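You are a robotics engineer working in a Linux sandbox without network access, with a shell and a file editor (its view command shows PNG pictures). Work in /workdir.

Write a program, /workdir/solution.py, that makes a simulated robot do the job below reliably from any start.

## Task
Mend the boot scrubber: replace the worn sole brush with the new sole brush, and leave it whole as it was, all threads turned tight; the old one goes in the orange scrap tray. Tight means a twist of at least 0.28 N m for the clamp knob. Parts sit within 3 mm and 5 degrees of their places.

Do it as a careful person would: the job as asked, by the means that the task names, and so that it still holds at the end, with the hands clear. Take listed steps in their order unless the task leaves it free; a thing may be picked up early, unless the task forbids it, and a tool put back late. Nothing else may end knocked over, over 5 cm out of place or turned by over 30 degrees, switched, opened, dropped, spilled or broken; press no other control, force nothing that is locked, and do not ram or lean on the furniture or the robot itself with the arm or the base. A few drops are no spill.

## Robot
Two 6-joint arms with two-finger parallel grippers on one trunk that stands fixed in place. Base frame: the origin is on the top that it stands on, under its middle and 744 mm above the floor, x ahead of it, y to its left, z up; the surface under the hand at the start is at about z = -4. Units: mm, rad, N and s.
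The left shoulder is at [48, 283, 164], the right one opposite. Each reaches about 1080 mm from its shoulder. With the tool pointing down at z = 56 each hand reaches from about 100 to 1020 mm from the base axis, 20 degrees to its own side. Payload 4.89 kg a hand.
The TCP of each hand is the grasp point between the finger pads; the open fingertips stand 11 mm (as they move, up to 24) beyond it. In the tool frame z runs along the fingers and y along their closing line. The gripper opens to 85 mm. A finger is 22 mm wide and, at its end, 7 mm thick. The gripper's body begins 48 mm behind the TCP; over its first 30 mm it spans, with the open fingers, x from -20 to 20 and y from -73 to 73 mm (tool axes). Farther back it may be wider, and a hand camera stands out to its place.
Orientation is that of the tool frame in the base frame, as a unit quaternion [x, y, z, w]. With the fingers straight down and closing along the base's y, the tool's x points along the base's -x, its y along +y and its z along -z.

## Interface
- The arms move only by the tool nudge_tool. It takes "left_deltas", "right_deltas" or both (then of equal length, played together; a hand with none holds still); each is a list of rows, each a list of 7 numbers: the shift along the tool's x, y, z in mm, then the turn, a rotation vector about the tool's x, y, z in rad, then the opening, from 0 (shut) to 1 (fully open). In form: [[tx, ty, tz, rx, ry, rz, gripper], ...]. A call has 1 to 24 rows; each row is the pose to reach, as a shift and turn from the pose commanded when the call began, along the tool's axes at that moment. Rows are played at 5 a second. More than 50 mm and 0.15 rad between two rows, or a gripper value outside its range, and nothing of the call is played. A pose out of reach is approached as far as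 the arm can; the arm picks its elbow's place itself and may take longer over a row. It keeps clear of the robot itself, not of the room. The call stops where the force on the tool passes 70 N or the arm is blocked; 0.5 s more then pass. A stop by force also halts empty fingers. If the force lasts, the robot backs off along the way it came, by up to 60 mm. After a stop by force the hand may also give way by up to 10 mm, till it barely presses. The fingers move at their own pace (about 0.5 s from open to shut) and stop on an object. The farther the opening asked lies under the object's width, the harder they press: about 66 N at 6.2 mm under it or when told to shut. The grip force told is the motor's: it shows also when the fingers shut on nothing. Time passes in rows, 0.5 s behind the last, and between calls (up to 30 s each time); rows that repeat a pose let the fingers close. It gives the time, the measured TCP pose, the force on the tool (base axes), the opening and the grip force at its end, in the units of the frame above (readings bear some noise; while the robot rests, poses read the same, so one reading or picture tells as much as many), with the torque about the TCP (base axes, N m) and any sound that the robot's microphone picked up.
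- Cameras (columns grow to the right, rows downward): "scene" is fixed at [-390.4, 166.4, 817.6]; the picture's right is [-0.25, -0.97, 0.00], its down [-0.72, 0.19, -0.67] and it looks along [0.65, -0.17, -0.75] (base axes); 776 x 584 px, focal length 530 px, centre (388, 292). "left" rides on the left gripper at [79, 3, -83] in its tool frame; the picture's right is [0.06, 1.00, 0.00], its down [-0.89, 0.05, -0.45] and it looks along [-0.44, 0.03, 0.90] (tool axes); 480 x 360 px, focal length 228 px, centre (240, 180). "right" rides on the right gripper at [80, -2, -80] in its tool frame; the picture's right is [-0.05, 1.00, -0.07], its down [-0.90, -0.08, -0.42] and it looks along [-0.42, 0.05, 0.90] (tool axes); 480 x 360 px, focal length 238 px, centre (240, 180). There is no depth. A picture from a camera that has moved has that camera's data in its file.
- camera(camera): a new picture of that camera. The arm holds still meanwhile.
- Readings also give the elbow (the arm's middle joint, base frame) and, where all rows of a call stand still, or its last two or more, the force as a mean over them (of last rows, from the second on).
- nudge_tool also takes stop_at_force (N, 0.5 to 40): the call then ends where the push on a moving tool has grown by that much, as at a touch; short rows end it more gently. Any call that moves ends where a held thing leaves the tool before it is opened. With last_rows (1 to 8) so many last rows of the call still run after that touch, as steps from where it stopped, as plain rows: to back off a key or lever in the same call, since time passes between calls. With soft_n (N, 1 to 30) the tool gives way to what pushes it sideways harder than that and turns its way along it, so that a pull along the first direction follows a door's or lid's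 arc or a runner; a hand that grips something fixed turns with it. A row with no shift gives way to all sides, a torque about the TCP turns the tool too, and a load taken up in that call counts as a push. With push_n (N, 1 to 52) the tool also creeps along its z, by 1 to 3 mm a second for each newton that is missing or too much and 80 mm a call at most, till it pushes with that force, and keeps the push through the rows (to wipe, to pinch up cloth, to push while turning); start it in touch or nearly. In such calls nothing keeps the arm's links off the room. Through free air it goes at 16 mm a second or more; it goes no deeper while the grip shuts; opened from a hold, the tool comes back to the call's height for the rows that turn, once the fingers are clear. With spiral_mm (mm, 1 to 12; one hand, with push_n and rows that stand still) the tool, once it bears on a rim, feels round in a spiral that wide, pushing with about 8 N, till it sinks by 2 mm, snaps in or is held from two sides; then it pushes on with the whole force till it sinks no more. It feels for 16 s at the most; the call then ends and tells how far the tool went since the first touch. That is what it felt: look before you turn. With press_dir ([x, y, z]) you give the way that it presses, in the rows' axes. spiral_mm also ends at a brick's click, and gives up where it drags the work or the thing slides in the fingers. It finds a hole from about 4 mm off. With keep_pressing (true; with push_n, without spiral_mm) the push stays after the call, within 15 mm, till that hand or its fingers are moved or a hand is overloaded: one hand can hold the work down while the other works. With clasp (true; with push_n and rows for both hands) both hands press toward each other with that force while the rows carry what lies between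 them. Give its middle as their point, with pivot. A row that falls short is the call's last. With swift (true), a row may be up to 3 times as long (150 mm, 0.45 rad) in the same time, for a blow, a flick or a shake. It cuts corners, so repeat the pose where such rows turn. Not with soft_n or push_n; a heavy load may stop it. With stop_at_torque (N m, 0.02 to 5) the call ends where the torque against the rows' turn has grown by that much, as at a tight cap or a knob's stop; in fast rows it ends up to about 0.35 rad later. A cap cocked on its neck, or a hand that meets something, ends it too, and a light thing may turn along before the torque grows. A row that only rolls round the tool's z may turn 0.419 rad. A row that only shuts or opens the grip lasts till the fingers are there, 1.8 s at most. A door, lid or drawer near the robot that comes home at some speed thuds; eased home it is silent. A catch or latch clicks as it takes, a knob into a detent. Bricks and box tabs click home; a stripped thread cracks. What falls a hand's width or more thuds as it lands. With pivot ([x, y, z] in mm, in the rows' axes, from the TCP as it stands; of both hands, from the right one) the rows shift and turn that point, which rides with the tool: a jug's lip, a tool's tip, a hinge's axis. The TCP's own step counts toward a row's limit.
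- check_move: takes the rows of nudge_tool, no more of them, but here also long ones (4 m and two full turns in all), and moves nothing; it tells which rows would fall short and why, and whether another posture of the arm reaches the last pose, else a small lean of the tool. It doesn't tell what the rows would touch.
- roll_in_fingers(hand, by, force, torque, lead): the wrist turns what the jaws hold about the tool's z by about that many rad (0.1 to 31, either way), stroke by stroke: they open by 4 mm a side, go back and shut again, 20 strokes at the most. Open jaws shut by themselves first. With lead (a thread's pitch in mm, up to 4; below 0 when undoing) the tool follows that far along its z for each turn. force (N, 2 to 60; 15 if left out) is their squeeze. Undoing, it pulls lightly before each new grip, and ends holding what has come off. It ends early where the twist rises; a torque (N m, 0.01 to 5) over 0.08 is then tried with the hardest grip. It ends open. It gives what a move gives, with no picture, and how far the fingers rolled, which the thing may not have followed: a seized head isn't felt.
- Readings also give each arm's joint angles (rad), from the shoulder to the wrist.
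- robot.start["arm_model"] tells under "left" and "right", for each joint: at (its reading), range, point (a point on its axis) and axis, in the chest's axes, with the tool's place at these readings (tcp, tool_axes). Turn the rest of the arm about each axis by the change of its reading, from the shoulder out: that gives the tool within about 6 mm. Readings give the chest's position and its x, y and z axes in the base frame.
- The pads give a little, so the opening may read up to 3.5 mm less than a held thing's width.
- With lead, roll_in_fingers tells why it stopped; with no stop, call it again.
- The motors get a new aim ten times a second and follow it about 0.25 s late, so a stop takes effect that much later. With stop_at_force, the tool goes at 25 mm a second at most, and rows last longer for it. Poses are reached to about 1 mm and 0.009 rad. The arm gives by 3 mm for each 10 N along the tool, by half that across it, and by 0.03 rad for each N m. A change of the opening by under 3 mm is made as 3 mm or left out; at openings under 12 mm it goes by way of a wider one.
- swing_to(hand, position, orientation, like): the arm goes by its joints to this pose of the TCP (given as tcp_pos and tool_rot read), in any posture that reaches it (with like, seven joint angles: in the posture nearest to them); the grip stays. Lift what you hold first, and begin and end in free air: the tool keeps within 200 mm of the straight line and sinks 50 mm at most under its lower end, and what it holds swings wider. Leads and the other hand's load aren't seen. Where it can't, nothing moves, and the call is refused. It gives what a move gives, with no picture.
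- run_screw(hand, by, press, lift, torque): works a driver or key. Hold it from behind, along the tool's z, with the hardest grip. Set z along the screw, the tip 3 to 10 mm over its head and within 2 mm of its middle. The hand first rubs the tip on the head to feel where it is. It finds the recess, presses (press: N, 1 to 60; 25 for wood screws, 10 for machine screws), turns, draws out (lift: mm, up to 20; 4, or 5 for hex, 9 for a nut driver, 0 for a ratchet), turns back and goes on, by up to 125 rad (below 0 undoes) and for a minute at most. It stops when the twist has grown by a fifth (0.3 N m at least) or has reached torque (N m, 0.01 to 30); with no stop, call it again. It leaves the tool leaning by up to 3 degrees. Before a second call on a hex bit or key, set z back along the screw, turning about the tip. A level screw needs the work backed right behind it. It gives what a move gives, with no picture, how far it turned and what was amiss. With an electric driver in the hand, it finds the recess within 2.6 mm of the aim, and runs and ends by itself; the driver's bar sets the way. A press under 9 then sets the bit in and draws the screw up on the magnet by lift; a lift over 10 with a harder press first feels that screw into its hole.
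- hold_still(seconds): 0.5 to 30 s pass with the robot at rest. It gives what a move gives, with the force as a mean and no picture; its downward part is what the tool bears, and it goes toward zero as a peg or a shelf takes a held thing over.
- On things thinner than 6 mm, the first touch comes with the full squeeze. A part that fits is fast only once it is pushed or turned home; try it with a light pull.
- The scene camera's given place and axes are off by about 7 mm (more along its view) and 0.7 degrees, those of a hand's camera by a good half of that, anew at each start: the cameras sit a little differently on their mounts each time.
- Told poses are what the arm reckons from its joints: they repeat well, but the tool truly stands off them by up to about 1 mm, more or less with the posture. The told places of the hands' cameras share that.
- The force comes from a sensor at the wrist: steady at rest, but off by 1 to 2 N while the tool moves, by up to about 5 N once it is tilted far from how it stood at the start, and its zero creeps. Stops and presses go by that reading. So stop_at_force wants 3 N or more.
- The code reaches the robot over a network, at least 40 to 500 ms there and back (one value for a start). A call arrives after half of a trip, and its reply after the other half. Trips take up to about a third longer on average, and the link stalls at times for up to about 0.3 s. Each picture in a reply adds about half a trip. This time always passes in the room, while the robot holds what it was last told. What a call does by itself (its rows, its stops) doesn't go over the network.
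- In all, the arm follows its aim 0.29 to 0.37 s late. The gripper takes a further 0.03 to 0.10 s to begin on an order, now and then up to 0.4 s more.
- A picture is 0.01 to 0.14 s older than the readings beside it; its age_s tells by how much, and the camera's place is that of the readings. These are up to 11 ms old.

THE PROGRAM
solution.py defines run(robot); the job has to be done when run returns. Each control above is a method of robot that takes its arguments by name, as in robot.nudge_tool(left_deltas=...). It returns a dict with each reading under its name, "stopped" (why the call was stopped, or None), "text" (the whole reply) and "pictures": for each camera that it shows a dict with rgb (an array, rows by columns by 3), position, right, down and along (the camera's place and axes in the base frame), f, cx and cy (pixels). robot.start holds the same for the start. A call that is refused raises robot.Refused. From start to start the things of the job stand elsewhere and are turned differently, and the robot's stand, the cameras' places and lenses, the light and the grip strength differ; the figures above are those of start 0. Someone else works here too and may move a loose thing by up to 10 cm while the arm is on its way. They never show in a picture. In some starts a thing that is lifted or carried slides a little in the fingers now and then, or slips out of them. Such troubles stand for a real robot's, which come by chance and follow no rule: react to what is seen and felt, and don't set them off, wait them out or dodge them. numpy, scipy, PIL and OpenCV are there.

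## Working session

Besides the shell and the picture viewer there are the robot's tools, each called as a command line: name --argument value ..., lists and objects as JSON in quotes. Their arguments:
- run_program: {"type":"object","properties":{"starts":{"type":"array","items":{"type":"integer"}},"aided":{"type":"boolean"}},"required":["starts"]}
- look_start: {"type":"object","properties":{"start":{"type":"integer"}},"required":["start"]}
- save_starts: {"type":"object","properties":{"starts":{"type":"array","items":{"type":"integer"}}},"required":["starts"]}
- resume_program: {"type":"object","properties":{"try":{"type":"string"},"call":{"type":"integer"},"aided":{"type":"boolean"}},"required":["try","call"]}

Start 0 reads:
t: 0.0
left_tcp_pos: [400.5, 255.3, 365.8]
left_tool_rot: [-0.001, 1.0, -0.002, 0.001]
left_force: [-0.1, 0.0, -0.1]
left_torque: [0.0, -0.01, 0.01]
left_width: 85.1
left_grip_force: 0.1
left_joint angles: [0.087, -0.328, 0.0, 1.792, 1.466, 1.567, 0.089]
left_elbow: [-77.0, 424.9, 566.1]
right_tcp_pos: [450.3, -150.5, 415.2]
right_tool_rot: [0.0, 1.0, 0.0, 0.0]
right_force: [0.1, -0.1, 0.0]
right_torque: [0.01, 0.0, 0.0]
right_width: 85.1
right_grip_force: 0.1
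right_joint angles: [0.318, -0.072, 0.0, 1.464, 1.391, 1.571, 0.319]
right_elbow: [28.9, -422.9, 587.9]
chest position: [-0.1, 0.1, 164.0]
chest axes: [[1.0, 0.0, 0.0], [0.0, 1.0, 0.0], [0.0, 0.0, 1.0]]
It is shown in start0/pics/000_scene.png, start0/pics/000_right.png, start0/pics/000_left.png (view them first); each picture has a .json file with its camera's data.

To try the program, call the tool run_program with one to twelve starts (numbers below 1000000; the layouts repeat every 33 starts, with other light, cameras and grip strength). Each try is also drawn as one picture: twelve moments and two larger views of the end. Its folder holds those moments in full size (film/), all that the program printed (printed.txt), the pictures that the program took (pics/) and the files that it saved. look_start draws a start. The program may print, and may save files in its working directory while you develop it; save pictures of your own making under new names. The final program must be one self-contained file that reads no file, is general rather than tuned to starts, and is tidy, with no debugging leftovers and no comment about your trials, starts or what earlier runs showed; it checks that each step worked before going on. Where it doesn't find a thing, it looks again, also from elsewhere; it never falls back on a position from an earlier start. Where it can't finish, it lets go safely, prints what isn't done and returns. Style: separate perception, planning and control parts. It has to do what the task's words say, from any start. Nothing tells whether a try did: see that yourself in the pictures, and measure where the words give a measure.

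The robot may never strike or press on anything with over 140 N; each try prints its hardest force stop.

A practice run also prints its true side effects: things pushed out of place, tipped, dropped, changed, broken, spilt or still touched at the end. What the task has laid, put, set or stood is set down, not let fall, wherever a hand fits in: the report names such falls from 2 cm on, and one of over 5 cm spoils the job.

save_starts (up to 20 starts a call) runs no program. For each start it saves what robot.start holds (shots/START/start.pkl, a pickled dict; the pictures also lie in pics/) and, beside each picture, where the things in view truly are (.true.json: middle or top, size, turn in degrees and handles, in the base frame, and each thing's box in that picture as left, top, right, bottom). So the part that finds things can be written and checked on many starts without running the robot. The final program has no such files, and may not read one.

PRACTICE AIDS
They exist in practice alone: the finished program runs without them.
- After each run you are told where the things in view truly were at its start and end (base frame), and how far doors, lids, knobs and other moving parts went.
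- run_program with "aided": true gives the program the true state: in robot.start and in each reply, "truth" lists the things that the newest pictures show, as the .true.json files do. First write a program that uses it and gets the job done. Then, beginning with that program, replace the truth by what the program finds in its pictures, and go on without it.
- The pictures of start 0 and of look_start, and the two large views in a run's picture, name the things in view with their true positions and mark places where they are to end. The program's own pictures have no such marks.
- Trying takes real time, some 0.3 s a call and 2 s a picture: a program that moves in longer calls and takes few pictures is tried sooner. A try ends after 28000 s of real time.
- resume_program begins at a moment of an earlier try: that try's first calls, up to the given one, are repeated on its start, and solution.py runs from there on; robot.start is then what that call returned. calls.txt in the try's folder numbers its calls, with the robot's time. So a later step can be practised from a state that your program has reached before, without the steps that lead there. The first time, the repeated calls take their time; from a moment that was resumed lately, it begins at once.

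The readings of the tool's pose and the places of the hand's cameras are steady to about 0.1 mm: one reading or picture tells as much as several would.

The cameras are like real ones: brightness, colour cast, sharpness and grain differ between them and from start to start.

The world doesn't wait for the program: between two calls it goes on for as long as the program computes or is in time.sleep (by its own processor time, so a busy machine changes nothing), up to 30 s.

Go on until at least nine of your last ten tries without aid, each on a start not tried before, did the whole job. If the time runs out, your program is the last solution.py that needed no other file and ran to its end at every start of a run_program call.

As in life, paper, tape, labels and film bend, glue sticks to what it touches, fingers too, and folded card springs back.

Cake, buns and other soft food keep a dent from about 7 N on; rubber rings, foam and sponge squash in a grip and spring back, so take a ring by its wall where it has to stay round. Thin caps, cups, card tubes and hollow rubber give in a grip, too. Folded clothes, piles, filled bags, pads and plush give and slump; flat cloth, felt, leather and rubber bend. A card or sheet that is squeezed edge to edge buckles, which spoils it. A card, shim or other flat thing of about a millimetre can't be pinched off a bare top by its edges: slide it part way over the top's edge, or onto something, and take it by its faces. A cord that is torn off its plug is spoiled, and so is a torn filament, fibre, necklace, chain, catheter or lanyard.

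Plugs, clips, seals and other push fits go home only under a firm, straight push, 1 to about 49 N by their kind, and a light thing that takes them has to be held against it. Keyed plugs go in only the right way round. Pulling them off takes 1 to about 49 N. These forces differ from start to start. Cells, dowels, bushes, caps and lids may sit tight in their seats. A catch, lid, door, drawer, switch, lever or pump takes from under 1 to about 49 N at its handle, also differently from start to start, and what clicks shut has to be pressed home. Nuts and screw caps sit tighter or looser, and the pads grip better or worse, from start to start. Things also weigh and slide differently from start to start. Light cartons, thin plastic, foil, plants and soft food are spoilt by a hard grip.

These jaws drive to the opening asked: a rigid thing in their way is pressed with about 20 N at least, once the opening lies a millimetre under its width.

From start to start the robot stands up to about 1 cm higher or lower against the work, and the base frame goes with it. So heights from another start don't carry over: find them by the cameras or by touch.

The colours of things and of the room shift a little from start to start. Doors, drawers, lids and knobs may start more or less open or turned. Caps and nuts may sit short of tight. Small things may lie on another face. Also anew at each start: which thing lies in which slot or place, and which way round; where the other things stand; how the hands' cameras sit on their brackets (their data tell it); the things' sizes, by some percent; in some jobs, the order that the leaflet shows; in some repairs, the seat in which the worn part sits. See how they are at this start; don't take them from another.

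```bash
cd /workdir; ls -laR . | head -50; for f in start0/pics/*.json; do echo $f; cat $f; echo; done; nproc; free -g; python3 -V; pip list 2>/dev/null
```

```text
.:
total 16
drwxr-xr-x  4 agent agent 4096 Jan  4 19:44 .
drwxr-xr-x 22 root  root  4096 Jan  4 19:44 ..
drwxr-xr-x  2 agent agent 4096 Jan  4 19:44 pics
drwxr-xr-x  3 agent agent 4096 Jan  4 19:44 start0

./pics:
total 8
drwxr-xr-x 2 agent agent 4096 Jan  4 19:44 .
drwxr-xr-x 4 agent agent 4096 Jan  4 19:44 ..

./start0:
total 12
drwxr-xr-x 3 agent agent 4096 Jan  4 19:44 .
drwxr-xr-x 4 agent agent 4096 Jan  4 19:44 ..
drwxr-xr-x 2 agent agent 4096 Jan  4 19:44 pics

./start0/pics:
total 1264
drwxr-xr-x 2 agent agent   4096 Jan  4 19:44 .
drwxr-xr-x 3 agent agent   4096 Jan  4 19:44 ..
-rw-r--r-- 1 agent agent    195 Jan  1  1970 000_left.json
-rw-r--r-- 1 agent agent 273740 Jan  1  1970 000_left.png
-rw-r--r-- 1 agent agent    196 Jan  1  1970 000_right.json
-rw-r--r-- 1 agent agent 274837 Jan  1  1970 000_right.png
-rw-r--r-- 1 agent agent    196 Jan  1  1970 000_scene.json
-rw-r--r-- 1 agent agent 719094 Jan  1  1970 000_scene.png
start0/pics/000_left.json
{"position": [321.4, 257.8, 448.4], "right": [-0.0567, 0.9984, -0.0027], "down": [0.8933, 0.0519, 0.4466], "along": [0.446, 0.0229, -0.8948], "f": 228.4, "cx": 240.0, "cy": 180.0, "age_s": 0.024}
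start0/pics/000_right.json
{"position": [370.2, -153.4, 495.2], "right": [0.0501, 0.9961, 0.0727], "down": [0.9042, -0.0762, 0.4203], "along": [0.4241, 0.0446, -0.9045], "f": 238.5, "cx": 240.0, "cy": 180.0, "age_s": 0.049}
start0/pics/000_scene.json
{"position": [-390.4, 166.4, 817.6], "right": [-0.2504, -0.9681, 0.0], "down": [-0.7215, 0.1866, -0.6668], "along": [0.6456, -0.167, -0.7452], "f": 530.4, "cx": 388.0, "cy": 292.0, "age_s": 0.106}
2
               total        used        free      shared  buff/cache   available
Mem:               3           0           3           0           0           3
Swap:              0           0           0
Python 3.13.15
```

View /workdir/start0/pics/000_scene.png

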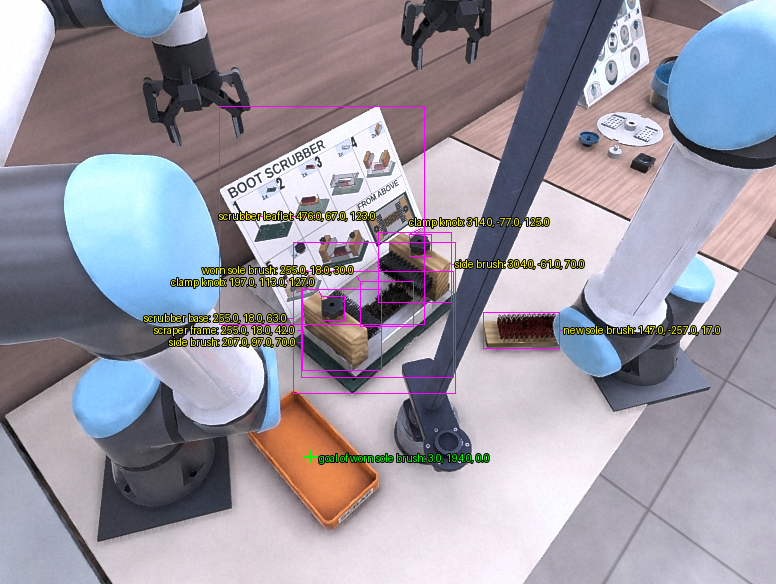

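View /workdir/start0/pics/000_right.png

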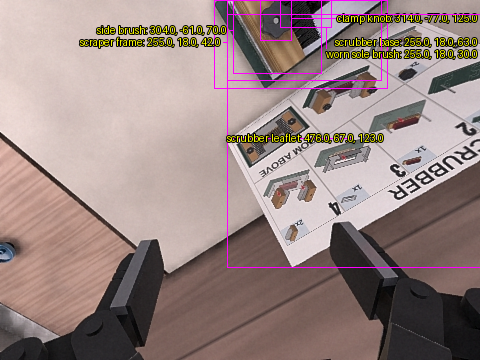

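View /workdir/start0/pics/000_left.png

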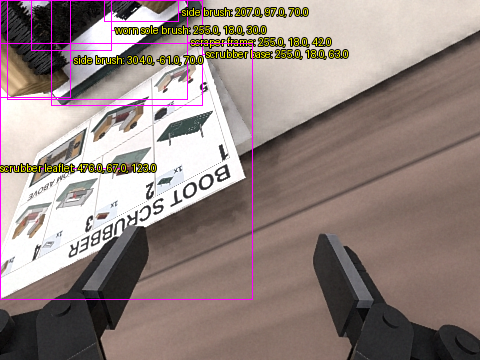

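save_starts --starts '[0,1,2,3,4,5,6,7,8,9,10,11,12,13,14,15,16,17,18,19]'

```text
shots/0: start.pkl, pics/000_scene.true.json, pics/000_right.true.json, pics/000_left.true.json
shots/1: start.pkl, pics/000_scene.true.json, pics/000_right.true.json, pics/000_left.true.json
shots/2: start.pkl, pics/000_scene.true.json, pics/000_right.true.json, pics/000_left.true.json
shots/3: start.pkl, pics/000_scene.true.json, pics/000_right.true.json, pics/000_left.true.json
shots/4: start.pkl, pics/000_scene.true.json, pics/000_right.true.json, pics/000_left.true.json
shots/5: start.pkl, pics/000_scene.true.json, pics/000_right.true.json, pics/000_left.true.json
shots/6: start.pkl, pics/000_scene.true.json, pics/000_right.true.json, pics/000_left.true.json
shots/7: start.pkl, pics/000_scene.true.json, pics/000_right.true.json, pics/000_left.true.json
shots/8: start.pkl, pics/000_scene.true.json, pics/000_right.true.json, pics/000_left.true.json
shots/9: start.pkl, pics/000_scene.true.json, pics/000_right.true.json, pics/000_left.true.json
shots/10: start.pkl, pics/000_scene.true.json, pics/000_right.true.json, pics/000_left.true.json
shots/11: start.pkl, pics/000_scene.true.json, pics/000_right.true.json, pics/000_left.true.json
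shots/12: start.pkl, pics/000_scene.true.json, pics/000_right.true.json, pics/000_left.true.json
shots/13: start.pkl, pics/000_scene.true.json, pics/000_right.true.json, pics/000_left.true.json
shots/14: start.pkl, pics/000_scene.true.json, pics/000_right.true.json, pics/000_left.true.json
shots/15: start.pkl, pics/000_scene.true.json, pics/000_right.true.json, pics/000_left.true.json
shots/16: start.pkl, pics/000_scene.true.json, pics/000_right.true.json, pics/000_left.true.json
shots/17: start.pkl, pics/000_scene.true.json, pics/000_right.true.json, pics/000_left.true.json
shots/18: start.pkl, pics/000_scene.true.json, pics/000_right.true.json, pics/000_left.true.json
shots/19: start.pkl, pics/000_scene.true.json, pics/000_right.true.json, pics/000_left.true.json
```

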